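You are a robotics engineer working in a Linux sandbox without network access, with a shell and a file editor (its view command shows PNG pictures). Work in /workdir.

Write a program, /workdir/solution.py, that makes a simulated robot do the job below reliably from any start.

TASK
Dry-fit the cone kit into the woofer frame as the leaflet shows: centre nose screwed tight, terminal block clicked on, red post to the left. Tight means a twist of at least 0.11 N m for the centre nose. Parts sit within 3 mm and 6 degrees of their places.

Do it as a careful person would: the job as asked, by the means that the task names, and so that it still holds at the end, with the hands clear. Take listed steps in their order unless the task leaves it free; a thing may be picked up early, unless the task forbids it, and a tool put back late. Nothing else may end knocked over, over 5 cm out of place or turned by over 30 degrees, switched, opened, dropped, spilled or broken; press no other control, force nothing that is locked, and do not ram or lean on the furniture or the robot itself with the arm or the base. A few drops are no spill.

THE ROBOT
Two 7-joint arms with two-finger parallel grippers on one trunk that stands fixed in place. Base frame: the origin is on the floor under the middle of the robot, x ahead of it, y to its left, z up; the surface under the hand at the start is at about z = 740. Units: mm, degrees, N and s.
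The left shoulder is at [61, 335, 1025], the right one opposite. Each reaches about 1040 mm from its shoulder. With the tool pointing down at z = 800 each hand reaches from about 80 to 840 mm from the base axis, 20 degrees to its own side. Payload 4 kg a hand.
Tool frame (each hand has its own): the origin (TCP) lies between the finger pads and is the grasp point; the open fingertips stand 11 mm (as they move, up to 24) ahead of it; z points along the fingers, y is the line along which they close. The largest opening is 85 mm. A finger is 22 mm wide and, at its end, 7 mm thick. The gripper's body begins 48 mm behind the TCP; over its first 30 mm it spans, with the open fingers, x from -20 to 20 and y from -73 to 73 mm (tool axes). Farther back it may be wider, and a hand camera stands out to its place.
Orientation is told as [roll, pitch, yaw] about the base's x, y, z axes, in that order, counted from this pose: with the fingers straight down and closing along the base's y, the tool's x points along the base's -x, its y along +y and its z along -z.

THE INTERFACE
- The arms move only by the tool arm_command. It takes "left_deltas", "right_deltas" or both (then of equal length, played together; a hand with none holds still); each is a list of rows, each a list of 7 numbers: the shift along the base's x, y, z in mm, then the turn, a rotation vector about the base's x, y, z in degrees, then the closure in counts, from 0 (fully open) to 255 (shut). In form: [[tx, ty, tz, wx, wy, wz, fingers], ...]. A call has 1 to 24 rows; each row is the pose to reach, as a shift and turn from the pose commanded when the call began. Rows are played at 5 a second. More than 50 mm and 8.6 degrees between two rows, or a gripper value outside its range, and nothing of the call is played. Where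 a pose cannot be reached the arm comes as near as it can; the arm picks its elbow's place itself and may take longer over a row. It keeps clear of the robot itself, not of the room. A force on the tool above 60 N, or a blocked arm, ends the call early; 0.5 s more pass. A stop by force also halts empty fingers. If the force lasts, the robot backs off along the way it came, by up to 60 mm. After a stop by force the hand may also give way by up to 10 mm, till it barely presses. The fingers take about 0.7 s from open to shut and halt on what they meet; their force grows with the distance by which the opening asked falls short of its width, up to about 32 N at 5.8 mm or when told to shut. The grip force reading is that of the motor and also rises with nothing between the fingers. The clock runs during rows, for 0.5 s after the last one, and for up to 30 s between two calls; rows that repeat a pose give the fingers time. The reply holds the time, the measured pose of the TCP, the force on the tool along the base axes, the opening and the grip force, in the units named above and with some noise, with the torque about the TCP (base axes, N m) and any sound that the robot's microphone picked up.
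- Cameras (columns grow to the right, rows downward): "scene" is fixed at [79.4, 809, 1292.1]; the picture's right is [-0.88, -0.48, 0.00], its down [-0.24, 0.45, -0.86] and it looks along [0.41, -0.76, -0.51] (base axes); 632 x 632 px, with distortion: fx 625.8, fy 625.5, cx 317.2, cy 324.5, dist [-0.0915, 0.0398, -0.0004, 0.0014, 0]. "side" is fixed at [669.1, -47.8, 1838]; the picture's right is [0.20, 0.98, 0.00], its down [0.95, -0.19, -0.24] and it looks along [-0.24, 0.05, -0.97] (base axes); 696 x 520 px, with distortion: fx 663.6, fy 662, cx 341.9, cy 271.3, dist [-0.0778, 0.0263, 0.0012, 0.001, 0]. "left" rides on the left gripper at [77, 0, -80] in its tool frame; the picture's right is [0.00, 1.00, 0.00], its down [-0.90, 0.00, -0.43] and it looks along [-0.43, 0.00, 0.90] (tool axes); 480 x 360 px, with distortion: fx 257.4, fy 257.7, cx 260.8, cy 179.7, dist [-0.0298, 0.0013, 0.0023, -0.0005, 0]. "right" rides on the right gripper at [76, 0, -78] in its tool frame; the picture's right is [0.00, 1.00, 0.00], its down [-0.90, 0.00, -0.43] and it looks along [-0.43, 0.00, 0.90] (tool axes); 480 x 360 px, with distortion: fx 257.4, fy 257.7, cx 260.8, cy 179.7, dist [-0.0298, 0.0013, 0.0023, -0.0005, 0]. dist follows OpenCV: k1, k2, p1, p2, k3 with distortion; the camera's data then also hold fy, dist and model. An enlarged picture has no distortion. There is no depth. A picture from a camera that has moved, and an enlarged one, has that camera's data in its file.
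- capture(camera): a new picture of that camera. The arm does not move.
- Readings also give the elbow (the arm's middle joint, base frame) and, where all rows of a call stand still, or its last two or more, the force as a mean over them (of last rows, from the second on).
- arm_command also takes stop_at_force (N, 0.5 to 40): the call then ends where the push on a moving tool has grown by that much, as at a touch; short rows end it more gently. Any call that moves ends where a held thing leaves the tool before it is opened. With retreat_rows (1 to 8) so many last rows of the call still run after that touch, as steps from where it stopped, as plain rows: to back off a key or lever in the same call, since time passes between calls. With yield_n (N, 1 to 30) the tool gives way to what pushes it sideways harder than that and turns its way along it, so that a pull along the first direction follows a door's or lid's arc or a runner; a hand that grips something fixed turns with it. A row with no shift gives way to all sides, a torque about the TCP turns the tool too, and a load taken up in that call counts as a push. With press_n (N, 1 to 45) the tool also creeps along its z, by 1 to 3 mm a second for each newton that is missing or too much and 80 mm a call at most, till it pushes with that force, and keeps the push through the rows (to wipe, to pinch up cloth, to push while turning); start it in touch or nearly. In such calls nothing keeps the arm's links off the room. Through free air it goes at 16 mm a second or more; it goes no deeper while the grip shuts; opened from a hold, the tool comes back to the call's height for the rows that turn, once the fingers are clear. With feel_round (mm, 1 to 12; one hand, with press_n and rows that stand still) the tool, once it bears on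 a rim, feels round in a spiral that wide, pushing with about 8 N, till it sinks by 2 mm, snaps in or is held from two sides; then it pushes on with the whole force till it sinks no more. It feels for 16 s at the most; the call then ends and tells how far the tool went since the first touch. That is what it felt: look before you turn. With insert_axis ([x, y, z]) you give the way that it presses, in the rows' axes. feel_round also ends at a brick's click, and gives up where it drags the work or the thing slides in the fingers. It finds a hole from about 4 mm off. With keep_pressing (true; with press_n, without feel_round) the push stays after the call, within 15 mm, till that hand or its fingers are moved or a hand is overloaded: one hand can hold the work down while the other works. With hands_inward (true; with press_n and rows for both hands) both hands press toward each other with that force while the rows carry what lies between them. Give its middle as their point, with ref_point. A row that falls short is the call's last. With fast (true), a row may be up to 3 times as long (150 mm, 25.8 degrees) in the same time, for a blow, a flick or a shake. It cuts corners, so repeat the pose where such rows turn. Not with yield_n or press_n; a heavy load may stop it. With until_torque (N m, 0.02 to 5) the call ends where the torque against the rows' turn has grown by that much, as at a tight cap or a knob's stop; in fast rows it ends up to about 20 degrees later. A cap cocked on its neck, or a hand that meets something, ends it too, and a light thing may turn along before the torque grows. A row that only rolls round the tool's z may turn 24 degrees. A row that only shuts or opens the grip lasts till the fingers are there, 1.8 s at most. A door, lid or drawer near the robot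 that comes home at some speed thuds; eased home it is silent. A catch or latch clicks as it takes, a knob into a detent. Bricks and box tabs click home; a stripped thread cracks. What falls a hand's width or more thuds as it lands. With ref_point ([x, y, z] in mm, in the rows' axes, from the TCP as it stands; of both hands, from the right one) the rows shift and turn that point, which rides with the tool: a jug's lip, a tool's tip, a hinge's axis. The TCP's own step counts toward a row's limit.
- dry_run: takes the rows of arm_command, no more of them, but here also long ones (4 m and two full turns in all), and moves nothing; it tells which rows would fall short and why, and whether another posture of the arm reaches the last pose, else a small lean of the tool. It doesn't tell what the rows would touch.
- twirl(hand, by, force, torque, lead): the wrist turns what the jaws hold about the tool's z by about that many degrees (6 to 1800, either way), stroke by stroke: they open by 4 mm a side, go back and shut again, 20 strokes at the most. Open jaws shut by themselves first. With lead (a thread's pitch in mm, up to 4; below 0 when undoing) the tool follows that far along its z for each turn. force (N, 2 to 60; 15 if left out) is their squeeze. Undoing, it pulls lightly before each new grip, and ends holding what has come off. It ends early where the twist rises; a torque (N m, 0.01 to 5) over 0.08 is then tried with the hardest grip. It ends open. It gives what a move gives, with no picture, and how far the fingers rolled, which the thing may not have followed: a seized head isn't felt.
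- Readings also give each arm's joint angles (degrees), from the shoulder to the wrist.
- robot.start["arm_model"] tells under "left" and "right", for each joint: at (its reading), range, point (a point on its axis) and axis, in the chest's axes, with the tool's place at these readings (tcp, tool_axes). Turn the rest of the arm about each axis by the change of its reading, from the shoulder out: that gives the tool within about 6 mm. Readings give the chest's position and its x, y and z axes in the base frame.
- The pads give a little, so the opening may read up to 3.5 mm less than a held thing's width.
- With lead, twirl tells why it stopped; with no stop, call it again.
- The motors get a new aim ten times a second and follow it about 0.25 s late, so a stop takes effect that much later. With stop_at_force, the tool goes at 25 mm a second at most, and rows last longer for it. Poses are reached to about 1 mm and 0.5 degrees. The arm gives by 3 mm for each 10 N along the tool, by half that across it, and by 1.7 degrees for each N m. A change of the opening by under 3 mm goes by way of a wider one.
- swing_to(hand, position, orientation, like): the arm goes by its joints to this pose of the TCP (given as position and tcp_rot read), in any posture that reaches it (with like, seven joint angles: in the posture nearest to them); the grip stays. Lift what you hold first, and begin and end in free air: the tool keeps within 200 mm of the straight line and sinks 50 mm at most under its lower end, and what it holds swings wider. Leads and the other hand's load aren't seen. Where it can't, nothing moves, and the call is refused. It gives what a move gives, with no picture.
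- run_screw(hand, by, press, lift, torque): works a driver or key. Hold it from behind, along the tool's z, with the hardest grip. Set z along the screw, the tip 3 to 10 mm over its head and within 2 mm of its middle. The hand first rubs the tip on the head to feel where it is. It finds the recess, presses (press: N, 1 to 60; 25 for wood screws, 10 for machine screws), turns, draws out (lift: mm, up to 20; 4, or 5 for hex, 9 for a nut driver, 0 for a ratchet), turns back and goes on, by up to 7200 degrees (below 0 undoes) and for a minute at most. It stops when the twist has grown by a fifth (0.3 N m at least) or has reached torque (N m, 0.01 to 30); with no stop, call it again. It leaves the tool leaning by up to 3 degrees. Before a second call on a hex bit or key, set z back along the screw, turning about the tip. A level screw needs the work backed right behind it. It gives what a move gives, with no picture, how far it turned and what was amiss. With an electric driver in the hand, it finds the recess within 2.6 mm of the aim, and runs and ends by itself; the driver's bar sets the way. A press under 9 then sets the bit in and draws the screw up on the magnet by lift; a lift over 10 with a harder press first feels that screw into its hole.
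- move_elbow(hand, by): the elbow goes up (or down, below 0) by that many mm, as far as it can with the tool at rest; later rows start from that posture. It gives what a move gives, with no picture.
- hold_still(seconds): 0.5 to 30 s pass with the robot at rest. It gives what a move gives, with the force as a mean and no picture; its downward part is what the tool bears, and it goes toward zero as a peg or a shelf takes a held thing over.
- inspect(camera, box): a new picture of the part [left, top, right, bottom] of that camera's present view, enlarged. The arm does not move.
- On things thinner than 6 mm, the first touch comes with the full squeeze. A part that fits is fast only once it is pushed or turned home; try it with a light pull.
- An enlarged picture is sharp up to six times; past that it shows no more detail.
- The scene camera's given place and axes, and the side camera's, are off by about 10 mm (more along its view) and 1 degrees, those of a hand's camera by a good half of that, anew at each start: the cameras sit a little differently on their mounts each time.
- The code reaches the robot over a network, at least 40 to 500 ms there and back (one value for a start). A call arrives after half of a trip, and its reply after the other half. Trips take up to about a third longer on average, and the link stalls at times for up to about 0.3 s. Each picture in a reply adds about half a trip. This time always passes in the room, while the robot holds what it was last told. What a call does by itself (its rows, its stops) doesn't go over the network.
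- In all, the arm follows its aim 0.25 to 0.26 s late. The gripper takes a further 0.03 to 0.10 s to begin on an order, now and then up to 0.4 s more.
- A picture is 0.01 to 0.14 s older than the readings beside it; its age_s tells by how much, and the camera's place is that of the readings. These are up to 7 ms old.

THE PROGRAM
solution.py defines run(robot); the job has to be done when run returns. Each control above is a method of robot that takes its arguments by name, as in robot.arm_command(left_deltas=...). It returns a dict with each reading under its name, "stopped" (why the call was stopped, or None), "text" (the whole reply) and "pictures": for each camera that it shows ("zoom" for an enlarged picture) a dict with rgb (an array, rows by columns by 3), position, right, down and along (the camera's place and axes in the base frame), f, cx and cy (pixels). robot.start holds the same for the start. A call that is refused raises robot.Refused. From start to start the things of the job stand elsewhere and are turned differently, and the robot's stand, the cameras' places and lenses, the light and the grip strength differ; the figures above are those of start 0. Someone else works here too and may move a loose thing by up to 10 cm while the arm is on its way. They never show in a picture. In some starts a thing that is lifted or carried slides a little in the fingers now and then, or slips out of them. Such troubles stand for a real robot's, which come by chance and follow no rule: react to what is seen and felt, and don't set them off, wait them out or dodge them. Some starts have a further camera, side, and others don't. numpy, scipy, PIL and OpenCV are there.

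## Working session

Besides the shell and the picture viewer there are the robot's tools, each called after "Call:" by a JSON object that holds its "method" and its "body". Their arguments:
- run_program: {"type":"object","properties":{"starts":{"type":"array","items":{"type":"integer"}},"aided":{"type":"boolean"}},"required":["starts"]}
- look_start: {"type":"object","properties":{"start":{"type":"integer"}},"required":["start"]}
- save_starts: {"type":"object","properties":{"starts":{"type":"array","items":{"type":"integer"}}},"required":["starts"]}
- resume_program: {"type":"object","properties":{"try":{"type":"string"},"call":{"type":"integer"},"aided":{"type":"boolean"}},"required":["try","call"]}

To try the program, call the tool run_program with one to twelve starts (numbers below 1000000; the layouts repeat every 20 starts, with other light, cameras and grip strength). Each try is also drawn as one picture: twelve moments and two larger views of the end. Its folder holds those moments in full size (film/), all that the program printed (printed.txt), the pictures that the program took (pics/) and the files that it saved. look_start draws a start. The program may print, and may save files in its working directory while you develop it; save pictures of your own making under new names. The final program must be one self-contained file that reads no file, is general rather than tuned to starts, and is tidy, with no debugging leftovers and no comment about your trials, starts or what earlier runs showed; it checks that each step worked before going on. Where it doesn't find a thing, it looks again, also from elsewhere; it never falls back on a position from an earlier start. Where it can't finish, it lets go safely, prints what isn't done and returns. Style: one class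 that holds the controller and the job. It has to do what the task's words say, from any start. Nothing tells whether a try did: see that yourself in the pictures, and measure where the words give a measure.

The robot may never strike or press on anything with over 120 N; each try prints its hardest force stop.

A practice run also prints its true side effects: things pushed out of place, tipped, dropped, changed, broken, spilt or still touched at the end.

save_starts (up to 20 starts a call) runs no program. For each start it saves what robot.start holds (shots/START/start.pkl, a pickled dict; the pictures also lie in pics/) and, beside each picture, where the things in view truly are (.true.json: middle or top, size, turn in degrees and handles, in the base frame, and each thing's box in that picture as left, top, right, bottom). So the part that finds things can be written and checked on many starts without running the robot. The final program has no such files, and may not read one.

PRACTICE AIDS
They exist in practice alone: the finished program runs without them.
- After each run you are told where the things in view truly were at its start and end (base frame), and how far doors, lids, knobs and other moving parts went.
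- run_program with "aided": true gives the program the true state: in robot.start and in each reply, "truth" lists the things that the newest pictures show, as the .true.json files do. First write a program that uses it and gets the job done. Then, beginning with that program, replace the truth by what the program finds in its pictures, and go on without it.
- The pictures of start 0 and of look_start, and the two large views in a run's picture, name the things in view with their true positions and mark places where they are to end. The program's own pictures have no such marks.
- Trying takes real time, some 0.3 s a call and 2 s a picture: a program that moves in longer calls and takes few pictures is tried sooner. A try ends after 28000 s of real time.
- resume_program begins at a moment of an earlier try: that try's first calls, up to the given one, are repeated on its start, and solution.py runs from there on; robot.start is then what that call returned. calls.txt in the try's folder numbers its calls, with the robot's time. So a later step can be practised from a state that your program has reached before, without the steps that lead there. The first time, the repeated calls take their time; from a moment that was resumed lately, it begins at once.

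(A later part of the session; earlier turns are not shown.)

Call:
{"method": "run_program", "body": {"starts": [8], "aided": true}}

```text
start 8: the program ran to its end; ended at 64 s after 21 calls; force stops 0; side effects: none; picture: runs/036_start8/film.png
truly, at the start (base frame, mm): voice coil middle [549.0, 216.0, 769.0], turned -137.0 degrees; spider ring middle [311.0, 337.0, 746.0], turned 2.0 degrees; woofer cone middle [475.0, 370.0, 755.0], turned -158.0 degrees; treble cone middle [577.0, -20.0, 750.0], turned 116.0 degrees; gasket arc middle [277.0, 121.0, 745.0], turned -107.0 degrees; gasket arc middle [413.0, -399.0, 745.0], turned -79.0 degrees; gasket arc middle [471.0, -85.0, 745.0], turned 160.0 degrees; gasket arc middle [314.0, -120.0, 745.0], turned 70.0 degrees; centre nose middle [527.0, -217.0, 760.0], turned -19.0 degrees; terminal block middle [393.0, -238.0, 750.0], turned 86.0 degrees; woofer frame middle [416.0, 60.0, 782.0], turned -90.0 degrees; leaflet middle [759.0, 13.0, 873.0], turned -93.0 degrees; torn driver middle [510.0, 620.0, 754.0], turned -90.0 degrees; round grille middle [410.0, 620.0, 744.0], turned -90.0 degrees; bezel ring middle [310.0, 620.0, 755.0], turned -90.0 degrees
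truly, at the end (base frame, mm): voice coil middle [549.0, 216.0, 769.0], turned -137.0 degrees; spider ring middle [311.0, 337.0, 746.0], turned 2.0 degrees; woofer cone middle [403.0, 327.0, 755.0], turned -160.0 degrees; treble cone middle [577.0, -20.0, 750.0], turned 116.0 degrees; gasket arc middle [277.0, 121.0, 745.0], turned -107.0 degrees; gasket arc middle [413.0, -399.0, 745.0], turned -79.0 degrees; gasket arc middle [471.0, -85.0, 745.0], turned 160.0 degrees; gasket arc middle [314.0, -120.0, 745.0], turned 70.0 degrees; centre nose middle [527.0, -217.0, 760.0], turned -19.0 degrees; terminal block middle [393.0, -238.0, 750.0], turned 86.0 degrees; round grille middle [410.0, 620.0, 744.0], turned -90.0 degrees; bezel ring middle [310.0, 620.0, 755.0], turned -90.0 degrees; torn driver middle [510.0, 620.0, 754.0], turned -90.0 degrees; driver middle [390.0, 720.0, 754.0], turned -90.0 degrees; woofer frame middle [416.0, 60.0, 782.0], turned -90.0 degrees
ut of reach, approached as far as the arm can: row 13 (row 13: the arm would meet the other arm; short by 6.0 mm and 0.0 degrees)', "right joints allow a turn about the tool's z of: [40.0, -320.0]"]
## up aim [ 368.  302.  880. -258.   -1.   -0.] now [ 370.  291.  867. -255.    0.    0.] | None | ['right hand out of reach, approached as far as the arm can: row 3 (row 3: the arm would meet the other arm; short by 20.0 mm and 0.0 degrees)', "right joints allow a turn about the tool's z of: [10.0, 0.0]"]
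## back aim [ 400. -100.  950. -170.    0.    0.] now [ 402. -112.  937. -168.    1.    1.] | None | ["right joints allow a turn about the tool's z of: [220.0, -260.0]"]
## rest aim [ 400. -112.  937. -169.    0.    0.] now [ 402. -112.  937. -168.    1.    1.] | None | ["right joints allow a turn about the tool's z of: [220.0, -260.0]"]
## near aim [ 400.  330.  980. -256.   -9.   -8.] now [ 406.  294.  975. -244.   -3.   -4.] | None | ['right hand out of reach, approached as far as the arm can: row 6 (row 6: joint 4 at its end (1 is at the shoulder); short by 18.0 mm and 2.0 degrees)', "right joints allow a turn about the tool's z of: [50.0, -300.0]"]
## back aim [ 400. -100.  950. -170.    0.    0.] now [ 401. -140.  946. -157.    5.    6.] | None | ["right joints allow a turn about the tool's z of: [240.0, -260.0]"]
## rest aim [ 400. -140.  945. -158.    5.    6.] now [ 402. -140.  945. -158.    5.    6.] | None | ["right joints allow a turn about the tool's z of: [240.0, -260.0]"]
## far aim [ 750. -300. 1150. -170.    0.    0.] now [ 648. -300. 1149. -170.    0.    0.] | None | ['right hand out of reach, approached as far as the arm can: row 2 (row 2: joint 6 at its end (1 is at the shoulder); short by 12.0 mm and 0.0 degrees)', "right joints allow a turn about the tool's z of: [180.0, -170.0]"]
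## back aim [ 540. -300. 1150. -170.    0.    0.] now [ 439. -302. 1151. -170.    1.    0.] | None | ["right joints allow a turn about the tool's z of: [180.0, -170.0]"]
## far force aim [ 770. -300. 1150. -170.    0.    0.] now [ 650. -301. 1149. -170.    1.    0.] | None | ['right hand out of reach, approached as far as the arm can: row 22 (row 22: joint 6 at its end (1 is at the shoulder); short by 8.0 mm and 0.0 degrees)', "right joints allow a turn about the tool's z of: [180.0, -170.0]"]
## back aim [ 560. -300. 1150. -170.    0.    0.] now [ 441. -302. 1149. -170.    1.    0.] | None | ["right joints allow a turn about the tool's z of: [180.0, -170.0]"]
```

```bash
cd /workdir; for r in 028 029 030 031 032 033 034 035; do echo -n "$r: "; cat runs/${r}_start*/dbg.txt 2>/dev/null | grep -o 'check treble q[0-9.]*' | sed 's/.*q//' | sort -n | tr '\n' ' '; echo; done; echo; grep -h 'tighten' runs/0{28,29,34,35}_start*/dbg.txt | cut -c1-100 | head -50; grep -h 'perched \[' runs/03[1-5]*/dbg.txt | cut -c1-220
```

```text
028: 0.90 0.92 0.97 0.97 0.97 0.98 0.99 0.99 1.00 1.00 1.00 
029: 0.95 0.96 0.97 0.97 0.98 0.99 0.99 0.99 0.99 1.00 1.00 1.00 
030: 1.00 1.00 1.00 
031: 
032: 0.95 0.98 0.99 0.99 1.00 1.00 1.00 1.00 
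033: 
034: 0.46 0.46 0.49 0.50 0.54 0.56 0.81 0.83 0.94 0.94 0.94 0.97 0.97 1.00 1.00 1.00 1.00 1.00 1.00 1.00 1.00 1.00 
035: 

   tighten -3.2 [0.01, 0.02, -0.04] 22.7 72.6 stopped in row 9 (right hand): the torque grew by the 
   tighten -8.9 [0.0, -0.06, 0.25] 22.7 72.3  
   tighten -0.7 [0.02, 0.03, -0.1] 22.5 73.6 stopped in row 4 (right hand): the torque grew by the a
   tighten -1.6 [0.0, -0.02, 0.03] 22.5 72.4 stopped in row 5 (right hand): the torque grew by the a
   tighten -0.8 [0.0, -0.05, 0.03] 22.3 73.2 stopped in row 4 (right hand): the torque grew by the a
   tighten -7.9 [0.0, 0.01, -0.01] 22.3 70.5 stopped in row 18 (right hand): the torque grew by the 
   tighten -0.8 [-0.01, -0.03, 0.04] 23.0 73.3 stopped in row 4 (right hand): the torque grew by the
   tighten -1.6 [0.04, 0.0, 0.05] 22.8 72.1 stopped in row 4 (right hand): the torque grew by the am
   tighten -2.8 [0.03, 0.0, 0.04] 23.0 72.4 stopped in row 7 (right hand): the torque grew by the am
   tighten -1.6 [-0.03, 0.02, 0.08] 22.8 73.0 stopped in row 4 (left hand): the torque grew by the a
   tighten -0.3 [-0.03, -0.01, -0.09] 22.8 72.2 stopped in row 4 (right hand): the torque grew by th
   tighten -0.8 [-0.02, 0.01, 0.02] 22.8 72.9 stopped in row 4 (right hand): the torque grew by the 
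   tighten -5.2 [0.02, -0.02, 0.04] 22.9 73.1 stopped in row 12 (right hand): the torque grew by the
   tighten -0.7 [0.06, 0.01, -0.05] 22.8 71.9 stopped in row 3 (right hand): the torque grew by the 
   tighten -4.0 [0.01, 0.02, -0.08] 22.3 71.9 stopped in row 10 (right hand): the torque grew by the
   tighten -9.0 [0.0, 0.0, 0.26] 22.7 72.0  
   tighten -0.8 [0.0, 0.02, -0.03] 23.1 71.4 stopped in row 3 (right hand): the torque grew by the a
   tighten -1.0 [0.04, -0.03, 0.06] 22.5 72.7 stopped in row 4 (right hand): the torque grew by the 
   tighten -2.6 [0.02, 0.02, 0.05] 22.7 71.1 stopped in row 7 (right hand): the torque grew by the a
   tighten -9.0 [-0.03, 0.06, 0.11] 22.9 71.4  
   tighten -9.0 [0.0, 0.02, 0.11] 22.5 70.8  
   tighten -8.9 [-0.03, 0.02, 0.18] 22.6 70.5  
   tighten -0.7 [-0.02, 0.0, 0.04] 22.8 72.9 stopped in row 3 (right hand): the torque grew by the a
   tighten -5.2 [0.03, -0.04, -0.03] 22.6 72.9 stopped in row 13 (right hand): the torque grew by th
   tighten -8.9 [-0.06, 0.03, 0.12] 22.5 71.0  
   tighten -8.9 [-0.03, 0.06, 0.11] 22.8 70.7  
   tighten -8.9 [-0.03, -0.01, 0.11] 22.8 70.3  
   tighten -0.9 [0.03, 0.01, 0.03] 23.1 71.8 stopped in row 3 (right hand): the torque grew by the a
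   tighten -0.9 [0.01, 0.0, 0.02] 22.7 71.9 stopped in row 4 (right hand): the torque grew by the am
   tighten -0.8 [-0.01, 0.0, 0.03] 23.1 71.6 stopped in row 4 (right hand): the torque grew by the a
   perched [(0.7, 21, -11, 66, 4), (0.12, 20, -11, 66, 86)] #21 [(20, -12, 65, 5)]
   perched [(0.87, -11, 69, 84, 0)] #32 [(-10, 67, 84, 0)]
   perched [(0.64, -20, 39, 85, 38)] #43 [(-20, 42, 87, 10)]
   perched [(0.48, -16, 46, 74, 28)] #47 [(-21, 41, 87, 10)]
   perched [(0.43, -16, 46, 72, 30)] #51 [(-19, 43, 87, 9)]
   perched [(0.38, -27, 45, 73, 28)] #55 [(-19, 43, 87, 9)]
   perched [(0.42, -15, 44, 75, 14)] #73 [(-19, 43, 87, 9)]
   perched [(0.13, 0, 0, 41, 13)] #91 [(1, 0, 42, 0)]
   perched [(0.12, 0, 0, 38, 14)] #94 [(0, 0, 42, 0)]
   perched [(0.11, 0, 0, 38, 12)] #111 [(0, 0, 42, 0)]
   perched [(0.69, -40, -11, 76, 60), (0.16, -40, -11, 76, 29)] #21 [(-38, -11, 76, 60)]
   perched [(0.29, -12, 23, 51, 66)] #32 [(-5, 14, 65, 119)]
   perched [(0.4, -11, 22, 68, 60)] #35 [(-6, 15, 65, 119)]
   perched [(0.31, -9, 17, 68, 76)] #52 [(-5, 14, 65, 119)]
   perched [(0.88, -3, 30, 65, 0), (0.24, -3, 30, 68, 90)] #21 [(-2, 29, 65, 0)]
   perched [(0.94, 14, 29, 85, 9)] #32 [(14, 30, 85, 9)]
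   perched [(0.46, 0, -5, 82, 13)] #48 [(2, 37, 83, 6)]
   perched [(0.5, -12, 40, 84, 41)] #52 [(-11, 44, 87, 9)]
   perched [(0.22, 2, 0, 80, 16), (0.41, 21, -13, 86, 48)] #71 [(26, -21, 77, 30)]
   perched [(0.21, 1, 0, 80, 18), (0.67, 20, -15, 77, 69)] #74 [(26, -21, 77, 30)]
   perched [(0.23, -1, -2, 68, 11), (0.25, -76, -56, 97, 31)] #80 [(28, -16, 76, 28)]
   perched [(0.24, -1, -2, 69, 4), (0.25, 11, -97, 90, 29)] #88 [(28, -16, 76, 28)]
   perched [(0.19, -1, -2, 71, 5), (0.25, -69, -60, 122, 49)] #92 [(27, -16, 76, 28)]
   perched [(0.21, -1, -2, 69, 7), (0.39, 17, -99, 84, 50)] #106 [(28, -16, 76, 28)]
   perched [(0.19, 2, -1, 75, 16), (0.36, 8, -100, 82, 46)] #109 [(28, -16, 76, 28)]
   perched [(0.17, 0, -2, 72, 3), (0.31, 13, -100, 82, 38)] #122 [(28, -15, 76, 28)]
   perched [(0.2, -1, -2, 73, 7), (0.3, 7, -97, 87, 38)] #126 [(27, -14, 76, 28)]
   perched [(0.22, 2, -1, 75, 20), (0.44, 21, -9, 77, 45)] #137 [(28, -16, 76, 28)]
   perched [(0.23, 21, -15, 77, 27), (0.42, 27, -7, 83, 60)] #140 [(27, -16, 76, 28)]
   perched [(0.21, 2, 0, 75, 20), (0.34, -29, -88, 90, 80)] #153 [(28, -16, 76, 28)]
   perched [(0.25, 16, -19, 63, 35), (0.38, 12, -98, 99, 51)] #160 [(28, -16, 76, 28)]
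   perched [(0.24, 1, -1, 71, 23), (0.37, 18, -10, 83, 71)] #166 [(28, -16, 76, 28)]
   perched [(0.19, -1, -2, 75, 12), (0.35, 10, -98, 89, 30)] #172 [(28, -15, 76, 28)]
   perched [(0.15, 1, -2, 71, 13), (0.4, 10, -100, 87, 48)] #176 [(28, -15, 76, 28)]
   perched [(0.19, 2, -1, 76, 22), (0.36, 4, -100, 84, 54)] #189 [(28, -16, 76, 28)]
   perched [(0.22, 2, -1, 74, 19), (0.3, 6, -96, 93, 34)] #193 [(28, -17, 76, 28)]
   perched [(0.22, -1, -2, 71, 3), (0.39, 10, -99, 87, 27)] #204 [(28, -16, 76, 28)]
   perched [(0.77, 6, 22, 65, 3), (0.14, 6, 29, 70, 74)] #21 [(6, 21, 65, 5)]
   perched [(0.33, -13, 57, 77, 26)] #32 [(-11, 52, 80, 15)]
   perched [(0.33, -13, 58, 72, 15)] #35 [(-11, 51, 80, 15)]
   perched [(0.36, -12, 56, 76, 16)] #52 [(-12, 53, 80, 15)]
   perched [(0.94, -15, 37, 84, 1)] #29 [(-15, 36, 84, 1)]
   perched [(0.88, 13, -24, 81, 1), (0.88, 15, -27, 85, 62)] #41 [(13, -23, 80, 2)]
   perched [(0.88, -24, 55, 87, 6)] #56 [(-24, 55, 85, 6)]
   perched [(0.68, 22, -18, 80, 12)] #71 [(-60, 0, 80, 0), (23, -16, 77, 13), (1, 61, 80, 0)]
   perched [(0.66, 23, -18, 80, 12)] #75 [(-61, 0, 80, 0), (23, -16, 77, 13), (1, 61, 80, 0)]
   perched [(1.0, 0, 0, 63, 0)] #29 [(0, 0, 63, 0)]
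   perched [(0.94, 17, -25, 75, 21), (0.76, 17, -25, 80, 40)] #44 [(14, -24, 75, 22)]
   perched [(-0.56, 0, -64, 72, 2)] #59 []
   perched [(-0.57, 3, -63, 72, 2)] #62 []
   perched [(0.45, 86, 44, 58, 59)] #79 []
   perched [(-0.54, -4, -63, 72, 3)] #83 []
   perched [(-0.53, 60, 3, 83, 20)] #87 []
   perched [(-0.54, 3, -63, 72, 3)] #109 [(-62, 0, 80, 0), (-79, 18, 82, 91), (61, 0, 80, 0)]
   perched [(-0.6, 0, 58, 81, 2)] #112 [(-63, 0, 80, 0), (-80, 18, 82, 91), (60, 0, 80, 0)]
   perched [(-0.53, 3, -63, 72, 4)] #129 [(-61, 0, 80, 0), (-78, 19, 82, 91), (62, 0, 80, 0)]
   perched [(-0.53, 3, -63, 72, 3)] #147 [(-61, 0, 80, 0), (-78, 19, 82, 91), (62, 0, 80, 0)]
   perched [(-0.55, -2, -63, 72, 3)] #151 [(-60, 0, 80, 0), (-77, 19, 82, 91), (63, 0, 80, 0)]
   perched [(-0.51, 3, -63, 72, 4)] #169 [(-61, 0, 80, 0), (-78, 19, 82, 91), (62, 0, 80, 0)]
   perched [(-0.61, 1, 58, 81, 2)] #187 [(-62, 0, 80, 0), (-79, 18, 82, 91), (61, 0, 80, 0)]
   perched [(-0.6, -2, -63, 72, 2)] #191 [(-63, 0, 80, 0), (-80, 18, 82, 91), (60, 0, 80, 0)]
   perched [(-0.56, 0, 58, 81, 1)] #209 [(-63, 0, 80, 0), (-80, 18, 82, 91), (60, 0, 80, 0)]
   perched [(0.48, -75, 16, 71, 65)] #225 [(-63, 0, 80, 0), (-80, 18, 82, 91), (60, 0, 80, 0)]
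   perched [(-0.55, 0, -63, 72, 3)] #228 [(-62, 0, 80, 0), (-79, 18, 82, 91), (61, 0, 80, 0)]
   perched [(-0.56, 3, -63, 72, 2)] #245 [(-63, 0, 80, 0), (-80, 18, 82, 91), (60, 0, 80, 0)]
   perched [(0.36, 3, 52, 87, 20)] #29 [(3, 48, 87, 10)]
   perched [(0.94, 3, 48, 87, 9)] #32 [(3, 48, 87, 10)]
   perched [(0.99, 23, -19, 77, 9), (0.89, 25, -20, 82, 52)] #50 [(22, -19, 78, 9)]
   perched [(0.8, 54, -16, 84, 3)] #65 [(54, -16, 83, 1)]
   perched [(0.55, -25, -5, 62, 61)] #80 [(63, 0, 80, 0), (-23, -6, 74, 64), (0, -62, 80, 0)]
   perched [(0.51, -23, -5, 59, 61)] #89 [(2, 60, 80, 0), (62, -1, 80, 0), (-21, -7, 74, 66), (1, -63, 80, 0)]
   perched [(0.54, -23, -6, 62, 61)] #93 [(2, 62, 80, 0), (62, 0, 80, 0), (-21, -5, 74, 66), (1, -61, 80, 0)]
   perched [(0.52, -24, -5, 63, 61)] #97 [(1, 62, 80, 0), (61, 0, 80, 0), (-22, -5, 74, 66), (0, -61, 80, 0)]
   perched [(0.53, -24, -6, 65, 75)] #101 [(0, 62, 80, 0), (60, 0, 80, 0), (-23, -5, 74, 66), (0, -61, 80, 0)]
   perched [(0.96, 13, 46, 87, 8)] #29 [(12, 45, 86, 9)]
   perched [(0.81, 0, -9, 76, 32), (0.73, -2, -10, 80, 44)] #40 [(0, -8, 75, 32)]
   perched [(-0.62, 2, -64, 72, 2)] #66 [(17, 38, 88, 9), (1, 100, 5, 0), (2, 61, 80, 0), (62, 0, 80, 0)]
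   perched [(-0.62, 1, -64, 72, 2)] #69 [(16, 38, 88, 9), (0, 100, 5, 0), (1, 61, 80, 0), (61, 0, 80, 0)]
   perched [(0.36, -2, 42, 72, 31)] #86 [(18, 38, 88, 9), (2, 100, 5, 0), (3, 61, 80, 0), (63, 0, 80, 0)]
   perched [(0.44, 15, 19, 65, 66)] #104 [(13, 16, 72, 108), (-2, 61, 80, 1), (61, 2, 80, 0)]
   perched [(0.36, 14, 20, 63, 65)] #108 [(12, 15, 72, 108), (-3, 60, 80, 1), (60, 1, 80, 0)]
   perched [(-0.61, -63, -2, 72, 2)] #126 [(13, 16, 72, 108), (-2, 61, 80, 1), (61, 2, 80, 0)]
   perched [(0.41, 15, 16, 72, 63)] #144 [(13, 16, 72, 108), (-2, 61, 80, 1), (61, 2, 80, 0)]
   perched [(0.54, 14, 16, 72, 68)] #148 [(12, 15, 72, 108), (-3, 60, 80, 1), (60, 1, 80, 0)]
   perched [(0.38, 12, 19, 70, 64)] #166 [(13, 16, 72, 108), (-2, 61, 80, 1), (61, 2, 80, 0)]
   perched [(-0.62, -63, -1, 72, 0)] #184 [(14, 15, 72, 108), (-1, 60, 80, 1), (62, 1, 80, 0)]
   perched [(0.38, 11, 19, 68, 66)] #188 [(14, 14, 72, 108), (-1, 59, 80, 1), (62, 0, 80, 0)]
   perched [(-0.63, -63, 0, 72, 1)] #206 [(14, 15, 72, 108), (-1, 60, 80, 1), (62, 1, 80, 0)]
   perched [(0.47, 5, -63, 71, 6), (0.49, -36, -62, 78, 14), (0.77, -36, -61, 79, 16)] #42 [(-30, -41, 79, 88)]
   perched [(-0.5, 5, -63, 71, 3), (0.27, -24, 14, 66, 54), (0.26, -30, 11, 55, 25)] #62 [(-59, 0, 80, 0), (-27, 6, 77, 143), (60, 1, 80, 0)]
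   perched [(-0.53, 1, -63, 71, 3), (0.3, -24, 14, 64, 54), (0.34, -30, 13, 54, 32)] #65 [(-59, 0, 80, 0), (-27, 6, 77, 143), (60, 1, 80, 0)]
   perched [(-0.57, 0, -63, 71, 3), (0.25, -24, 11, 41, 43), (0.23, -24, -6, 99, 45)] #82 [(-59, 0, 80, 0), (-27, 6, 77, 143), (60, 1, 80, 0)]
   perched [(0.75, -60, 0, 82, 22), (0.25, -57, 10, 43, 47), (0.6, -61, 0, 79, 66)] #104 [(-58, 1, 80, 0), (-26, 8, 77, 142), (0, 63, 80, 0), (61, 3, 80, 0)]
   perched [(0.68, -59, 0, 81, 9), (0.29, -23, 16, 64, 54), (0.29, -29, 15, 52, 35)] #107 [(-58, 1, 80, 0), (-26, 8, 77, 142), (0, 63, 80, 0), (61, 3, 80, 0)]
   perched [(0.72, -60, 0, 81, 11), (0.28, -23, 16, 66, 50), (0.18, -30, 29, 83, 55)] #111 [(-59, 1, 80, 0), (-26, 8, 77, 143), (0, 63, 80, 0), (61, 3, 80, 0)]
   perched [(0.75, -63, 1, 81, 11), (0.29, -24, 16, 66, 54), (0.24, -28, 11, 70, 29)] #115 [(-61, 1, 80, 0), (-26, 8, 77, 147), (0, 64, 80, 0), (60, 4, 80, 0)]
   perched [(0.77, -63, 1, 81, 11), (0.3, -24, 15, 67, 55), (0.36, -29, 10, 61, 48)] #119 [(-61, 2, 80, 0), (-26, 8, 76, 146), (0, 64, 80, 0), (60, 4, 80, 0)]
   perched [(0.81, -62, 1, 82, 15), (0.37, -25, 10, 75, 58), (0.32, -28, 14, 56, 34)] #123 [(-62, 0, 80, 0), (-26, 7, 76, 145), (0, 62, 80, 0), (59, 1, 80, 0)]
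   perched [(0.82, -62, 0, 82, 15), (0.72, -20, 12, 74, 26), (0.52, -17, 11, 84, 8)] #127 [(-62, 0, 80, 0), (-20, 10, 74, 114), (0, 61, 80, 0), (59, 0, 80, 0)]
   perched [(0.83, -62, 1, 82, 16), (0.75, -20, 12, 74, 26), (0.51, -17, 10, 85, 9)] #131 [(-62, 0, 80, 0), (-20, 11, 73, 113), (0, 62, 80, 0), (59, 1, 80, 0)]
   perched [(0.83, -62, 0, 82, 15), (0.75, -20, 12, 73, 26), (0.52, -17, 10, 84, 9)] #135 [(-62, 0, 80, 0), (-20, 10, 73, 113), (-1, 61, 80, 0), (59, 1, 80, 0)]
   perched [(0.77, -17, 10, 72, 67), (0.72, -17, 10, 72, 23), (0.51, -14, 8, 83, 8)] #139 [(-59, 0, 80, 0), (-16, 11, 73, 110), (0, 62, 80, 0), (61, 2, 80, 0)]
   perched [(0.93, -63, 0, 82, 21), (0.36, -72, -8, 60, 55), (0.53, -64, 0, 79, 67)] #143 [(-61, 0, 80, 0), (-15, 9, 73, 110), (0, 61, 80, 0), (61, 0, 80, 0)]
   perched [(0.9, -63, 0, 82, 21), (0.37, -72, -9, 58, 74), (0.54, -64, 0, 80, 67)] #147 [(-62, 0, 80, 0), (-15, 9, 73, 110), (0, 61, 80, 0), (61, 0, 80, 0)]
   perched [(0.87, -63, 0, 81, 20), (0.42, -70, -5, 62, 80), (0.54, -63, 0, 82, 69)] #153 [(-62, 1, 80, 0), (-15, 10, 73, 110), (0, 62, 80, 0), (61, 1, 80, 0)]
   perched [(0.82, -62, 0, 82, 18), (0.36, -70, -5, 64, 55), (0.5, -63, -1, 80, 67)] #157 [(-61, 0, 80, 0), (-15, 9, 72, 110), (0, 59, 80, 0), (60, 0, 80, 0)]
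   perched [(0.88, -62, 0, 82, 20), (0.47, -69, -7, 60, 85), (0.51, -69, -6, 61, 54)] #163 [(-61, 0, 80, 0), (-14, 9, 73, 111), (1, 59, 80, 0), (61, 0, 80, 0)]
   perched [(0.81, 22, -26, 80, 32), (0.83, 22, -26, 80, 58), (0.44, 23, -26, 79, 60)] #42 [(20, -24, 80, 34)]
   perched [(0.72, 15, 44, 83, 13), (0.55, 15, 43, 76, 74), (0.47, 16, 43, 85, 57)] #57 [(-1, -60, 80, 0), (-61, 1, 80, 0), (14, 44, 82, 8)]
   perched [(-0.73, -95, 2, 69, 49), (-0.92, -91, 2, 71, 12), (-0.96, -92, 1, 69, 9), (-0.97, -95, 6, 66, 39), (-0.93, -97, 4, 61, 47), (-0.33, -90, 0, 70, 16)] #74 []
   perched [(-0.71, -96, 2, 66, 43), (-0.88, -93, 2, 69, 21), (-0.87, -94, 1, 67, 26), (-0.92, -96, -2, 66, 40), (-0.9, -99, 1, 57, 50), (-0.34, -91, 1, 66, 20)] #77 []
   perched [(-0.69, -95, 2, 66, 43), (-0.89, -95, 1, 69, 44), (-0.89, -91, 1, 71, 13), (-0.91, -91, 0, 73, 39), (-0.85, -96, 3, 62, 26), (-0.34, -91, 1, 69, 17)] #94 []
   perched [(0.87, -35, 19, 87, 14), (0.52, -35, 19, 86, 53), (0.83, -35, 19, 87, 75)] #42 [(-35, 19, 86, 13)]
   perched [(0.69, -35, 2, 83, 24), (0.59, -35, 1, 83, 65), (0.5, -34, 1, 87, 46)] #65 [(61, 0, 80, 0), (0, -61, 80, 0), (-34, 1, 81, 23)]
   perched [(0.71, -32, 2, 81, 28), (0.66, -32, 2, 80, 60), (0.52, -31, 2, 85, 39)] #69 [(60, 0, 80, 0), (-1, -60, 80, 0), (-32, 1, 79, 31)]
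   perched [(0.73, -19, 2, 72, 64), (0.7, -19, 2, 73, 25), (0.54, -18, 2, 78, 12)] #79 [(1, 62, 80, 0), (62, 0, 80, 0), (1, -60, 80, 0), (-18, 2, 73, 67)]
   perched [(-0.7, -60, 3, 83, 18), (0.12, 14, -79, 66, 39), (0.27, 21, -68, 91, 52)] #83 [(0, 62, 80, 0), (61, -1, 80, 0), (0, -60, 80, 0)]
```

```bash
cd /workdir; cat src/p1.py
```

```text
"""Dry-fits the cone kit into the woofer frame, in the order of the leaflet.

Lengths are mm, angles degrees. A pose is a 4 x 4 matrix; a part's origin is the middle of its foot.
"""
from contextlib import suppress
from itertools import accumulate
from types import SimpleNamespace

import cv2
import numpy as np
from scipy.ndimage import gaussian_filter, gaussian_filter1d
from scipy.spatial.transform import Rotation

TABLE_Z = 740.0
TABLE_RGB = np.array([200.0, 172.0, 128.0])
UP = np.array([0.0, 0.0, 1.0])
TOOL_DOWN = np.diag([-1.0, 1.0, -1.0])
CAMERA_IN_TOOL = np.array([77.0, 0.0, -80.0])

# Colour keys: weights of red, green and blue.
LIGHT = np.array([0.3, 0.4, 0.3])
WARM = np.array([1.0, 0.0, -1.0])       # zero for any grey
ORANGE = np.array([0.7, 0.0, -1.1])     # zero for the table, in light or shade
RED = np.array([0.9, -1.0, 0.0])
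ANY = np.zeros(3)                       # any change of colour


# ---------------------------------------------------------------- geometry

def pose_of(position, yaw=0.0, pitch=0.0, roll=0.0):
    pose = np.eye(4)
    pose[:3, :3] = Rotation.from_euler("xyz", [roll, pitch, yaw], degrees=True).as_matrix()
    pose[:3, 3] = position
    return pose


def tool_pose(position, yaw=0.0, pitch=0.0, roll=0.0):
    pose = pose_of(position, yaw, pitch, roll)
    pose[:3, :3] = pose[:3, :3] @ TOOL_DOWN
    return pose


def apply(pose, points):
    return np.asarray(points, float) @ pose[:3, :3].T + pose[:3, 3]


def nudged(pose, change):
    """The pose shifted by change[:3] and turned by change[3:], both in its own axes."""
    step = np.eye(4)
    step[:3, :3] = cv2.Rodrigues(np.radians(change[3:]))[0]
    step[:3, 3] = change[:3]
    return pose @ step


def shifted(pose, shift):
    return pose_of(shift) @ pose


def yaw_of(pose):
    return np.degrees(np.arctan2(pose[1, 0], pose[0, 0]))


def tilt_of(pose):
    return np.degrees(np.arccos(np.clip(pose[2, 2], -1, 1)))


def wrapped(angle):
    return (angle + 180.0) % 360.0 - 180.0


def heading(angle):
    angle = np.radians(angle)
    return np.stack([np.cos(angle), np.sin(angle), np.zeros_like(angle)], -1)


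def norm(vectors):
    return np.linalg.norm(vectors, axis=-1)


# ---------------------------------------------------------------- cameras

def make_view(picture, mount, balance):
    """A picture with its camera. mount corrects the camera's given pose, balance its colour cast."""
    given = np.eye(4)
    axes = np.array([picture["right"], picture["down"], picture["along"]], float).T
    given[:3, :3] = Rotation.from_matrix(axes).as_matrix()
    given[:3, 3] = picture["position"]
    image = cv2.GaussianBlur(picture["rgb"].astype(np.float32) * np.float32(balance), (0, 0), 0.7)
    return SimpleNamespace(
        image=image, given=given, pose=nudged(given, mount), dist=picture.get("dist"), masks=None,
        focal=np.array([picture["f"], picture.get("fy", picture["f"])]),
        centre=np.array([picture["cx"], picture["cy"]]))


def project(view, points):
    local = (np.asarray(points, float) - view.pose[:3, 3]) @ view.pose[:3, :3]
    flat = local[..., :2] / np.maximum(local[..., 2:], 1e-3)
    if view.dist is not None:
        k1, k2, p1, p2, k3 = view.dist
        x, y = np.clip(flat[..., 0], -2, 2), np.clip(flat[..., 1], -2, 2)
        r = x * x + y * y
        scale = 1 + r * (k1 + r * (k2 + r * k3))
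        flat = np.stack([x * scale + 2 * p1 * x * y + p2 * (r + 2 * x * x),
                         y * scale + p1 * (r + 2 * y * y) + 2 * p2 * x * y], -1)
    return flat * view.focal + view.centre


def in_picture(view, pixels, margin=2):
    height, width = view.image.shape[:2]
    return ((pixels >= margin) & (pixels <= np.array([width, height]) - 1 - margin)).all(-1)


def sample(image, pixels):
    pixels = pixels.astype(np.float32)
    return cv2.remap(image, pixels[..., 0], pixels[..., 1], cv2.INTER_LINEAR,
                     borderMode=cv2.BORDER_REPLICATE)


def pixels_per_mm(view, point):
    return view.focal[0] / ((point - view.pose[:3, 3]) @ view.pose[:3, 2])


def behind(view, points, body):
    """Which points lie within a body's outline in the picture, or within a millimetre of it."""
    corners = cv2.convexHull(np.float32(project(view, body)))[:, 0]
    normals = (np.roll(corners, -1, 0) - corners)[:, ::-1] * [1, -1]
    beyond = ((project(view, points)[:, None] - corners) * normals).sum(2) / norm(normals)
    return beyond.max(1, initial=-np.inf) < 1.0 + pixels_per_mm(view, body.mean(0))


def plan_view(view, middle, half, step):
    """The picture resampled on the level plane through middle: colours, points and what is in view."""
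    ticks = np.arange(-half, half + step / 2, step)
    points = np.stack(np.meshgrid(ticks, ticks, [0.0], indexing="ij"), -1)[:, :, 0] + middle
    pixels = project(view, points)
    blur = 0.4 * step * pixels_per_mm(view, middle)
    image = cv2.GaussianBlur(view.image, (0, 0), blur) if blur > 0.7 else view.image
    return sample(image, pixels), points, in_picture(view, pixels)


# ---------------------------------------------------------------- edge models and their fit

def edge(points, along, outward, key, side=0):
    """Rows of an edge model. The colour key rises across the edge toward outward.

    side 1 (-1) keeps a point only where outward faces toward (away from) the camera.
    """
    columns = [np.broadcast_to(column, points.shape) for column in (points, along, outward, key)]
    return np.column_stack(columns + [np.full(len(points), side)])


def ring(radius, z, key, side=0, span=(0, 360), middle=(0, 0), count=72):
    angles = span[0] + (np.arange(count) + 0.5) / count * (span[1] - span[0])
    return edge(heading(angles) * radius + [*middle, z], heading(angles + 90), heading(angles), key, side)


def line(start, end, key, side=0, count=10):
    """A level edge; outward is to the right of the way from start to end."""
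    start, end = np.array(start, float), np.array(end, float)
    along = (end - start) / norm(end - start)
    points = start + np.linspace(0.1, 0.9, count)[:, None] * (end - start)
    return edge(points, along, np.cross(along, UP), key, side)


def revolved(profile):
    return np.vstack([heading(np.arange(0, 360, 5.0)) * radius + z * UP for radius, z in profile])


def cuboid(low, high, step=8.0):
    ticks = [np.linspace(a, b, int((b - a) / step) + 1 + (b > a)) for a, b in zip(low, high)]
    return np.stack(np.meshgrid(*ticks), -1).reshape(-1, 3)


def shape(edges=(), bodies=(), covers=()):
    """An edge model: fixed edges, the joint outline of bodies with their colour keys, and bodies that hide edges."""
    return SimpleNamespace(edges=np.vstack([np.zeros((0, 13)), *edges]), bodies=bodies, covers=covers)


def placed(model, pose):
    rows = model.edges
    rows = np.column_stack([apply(pose, rows[:, :3]), rows[:, 3:6] @ pose[:3, :3].T, rows[:, 6:9] @ pose[:3, :3].T,
                            rows[:, 9:]])
    return shape([rows], [(apply(pose, body), key) for body, key in model.bodies])


def outline(view, pose, body, key, count=72):
    """The edge model of a convex body's silhouette."""
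    pixels = project(view, apply(pose, body))
    loop = cv2.convexHull(pixels.astype(np.float32), returnPoints=False)[:, 0]
    loop = np.append(loop, loop[0])
    run = np.append(0, np.cumsum(norm(np.diff(pixels[loop], axis=0))))
    marks = (np.arange(count)[:, None] + [0.0, 0.5, 1.0]) / count * run[-1]
    before, points, after = np.stack([np.interp(marks, run, body[loop, k]) for k in range(3)], -1).swapaxes(0, 1)
    along = (after - before) / norm(after - before)[:, None]
    outward = np.cross(along, points - apply(np.linalg.inv(pose), view.pose[:3, 3]))
    outward *= (np.sign((outward * (points - body.mean(0))).sum(1)) / norm(outward))[:, None]
    return edge(points, along, outward, key)


def match_edges(view, model, pose, reach, hidden=None):
    """Pairs the model's points with the picture's edges up to reach mm away."""
    rows = model.edges
    for body, key in model.bodies:
        rim = outline(view, pose, body, key)
        for other in (other for other, _ in model.bodies if other is not body):
            rim = rim[~behind(view, apply(pose, rim[:, :3]), apply(pose, other))]
        rows = np.vstack([rows, rim])
    eye = apply(np.linalg.inv(pose), view.pose[:3, 3])
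    rows = rows[rows[:, 12] * ((eye - rows[:, :3]) * rows[:, 6:9]).sum(1) >= 0]
    world = apply(pose, rows[:, :3])
    keep = in_picture(view, project(view, world), 4)
    for body in model.covers:
        keep &= ~behind(view, world, apply(pose, body))
    if hidden is not None:
        keep &= ~hidden(view, world)
    rows = rows[keep]
    if len(rows) < 8:
        return None
    pixels = project(view, world[keep])
    along = project(view, apply(pose, rows[:, :3] + 0.1 * rows[:, 3:6])) - pixels
    outward = project(view, apply(pose, rows[:, :3] + 0.1 * rows[:, 6:9])) - pixels
    normals = along[:, ::-1] * [1, -1]
    normals *= (np.sign((normals * outward).sum(1)) / (norm(normals) + 1e-9))[:, None]
    scale = pixels_per_mm(view, pose[:3, 3])
    span = max(reach * scale, 1.5)
    steps = np.arange(-np.ceil(span) - 4, np.ceil(span) + 4.1, 0.5)
    colours = sample(view.image, pixels[:, None] + steps[None, :, None] * normals[:, None])
    change = 2 * gaussian_filter1d(colours, 1.6, axis=1, order=1)
    keys = rows[:, None, 9:12]
    slope = np.where(keys.any(2), (change * keys).sum(2), norm(change))
    peak = (slope >= np.roll(slope, 1, 1)) & (slope >= np.roll(slope, -1, 1)) & (abs(steps) <= span)
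    merit = np.where(peak, slope * np.exp(-0.5 * (steps / span) ** 2), 0)
    index = np.arange(len(rows))
    best = np.clip(merit.argmax(1), 1, len(steps) - 2)
    low, top, high = (slope[index, best + k] for k in (-1, 0, 1))
    offset = steps[best] + 0.5 * np.clip(0.5 * (low - high) / (low - 2 * top + high - 1e-9), -0.5, 0.5)
    return SimpleNamespace(view=view, points=rows[:, :3], normals=normals, found=merit[index, best] > 1.0,
                           pixels=pixels + offset[:, None] * normals)


def misfit(match, pose):
    """How far, in pixels, each model point lies from its edge."""
    gaps = ((project(match.view, apply(pose, match.points)) - match.pixels) * match.normals).sum(1)
    return gaps[match.found]


def robust_solve(residuals, values, spread, softness, rounds=4):
    """Gauss-Newton with Cauchy weights. spread is each value's prior about zero; 0 holds it."""
    values = values.copy()
    free = np.flatnonzero(spread)
    for _ in range(rounds):
        gaps = residuals(values)
        slopes = np.stack([(residuals(values + 0.01 * np.eye(len(values))[k]) - gaps) / 0.01 for k in free], 1)
        weighted = slopes.T / (1 + (gaps / softness) ** 2) / softness ** 2
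        prior = 1 / spread[free] ** 2
        values[free] -= np.linalg.solve(weighted @ slopes + np.diag(prior), weighted @ gaps + prior * values[free])
    return values


def fit_model(views, model, start, spread, reaches=(4, 2, 1, 0.6), hidden=None):
    """Moves a model onto the edges in these views. Gives its pose and the share of points that agree."""
    def residuals(trial):
        return np.concatenate([misfit(match, nudged(start, trial)) for match in matches])

    change, scale = np.zeros(6), pixels_per_mm(views[0], start[:3, 3])
    for reach in reaches:
        matches = [match_edges(view, model, nudged(start, change), reach, hidden) for view in views]
        if any(match is None or match.found.sum() < 8 for match in matches):
            return start, 0.0
        change = robust_solve(residuals, change, np.array(spread, float), max(0.5, 0.25 * reach * scale))
    agreeing = (abs(residuals(change)) < max(0.8, 0.35 * scale)).sum()
    return nudged(start, change), agreeing / sum(len(match.points) for match in matches)


def round_about(pose, radius):
    return [pose, *(shifted(pose, radius * way) for way in heading(np.arange(0, 360, 60.0)))]


def best_fit(views, model, starts, spread, reaches=(4, 2, 1, 0.6), hidden=None):
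    return max((fit_model(views, model, start, spread, reaches, hidden) for start in starts), key=lambda fit: fit[1])
```

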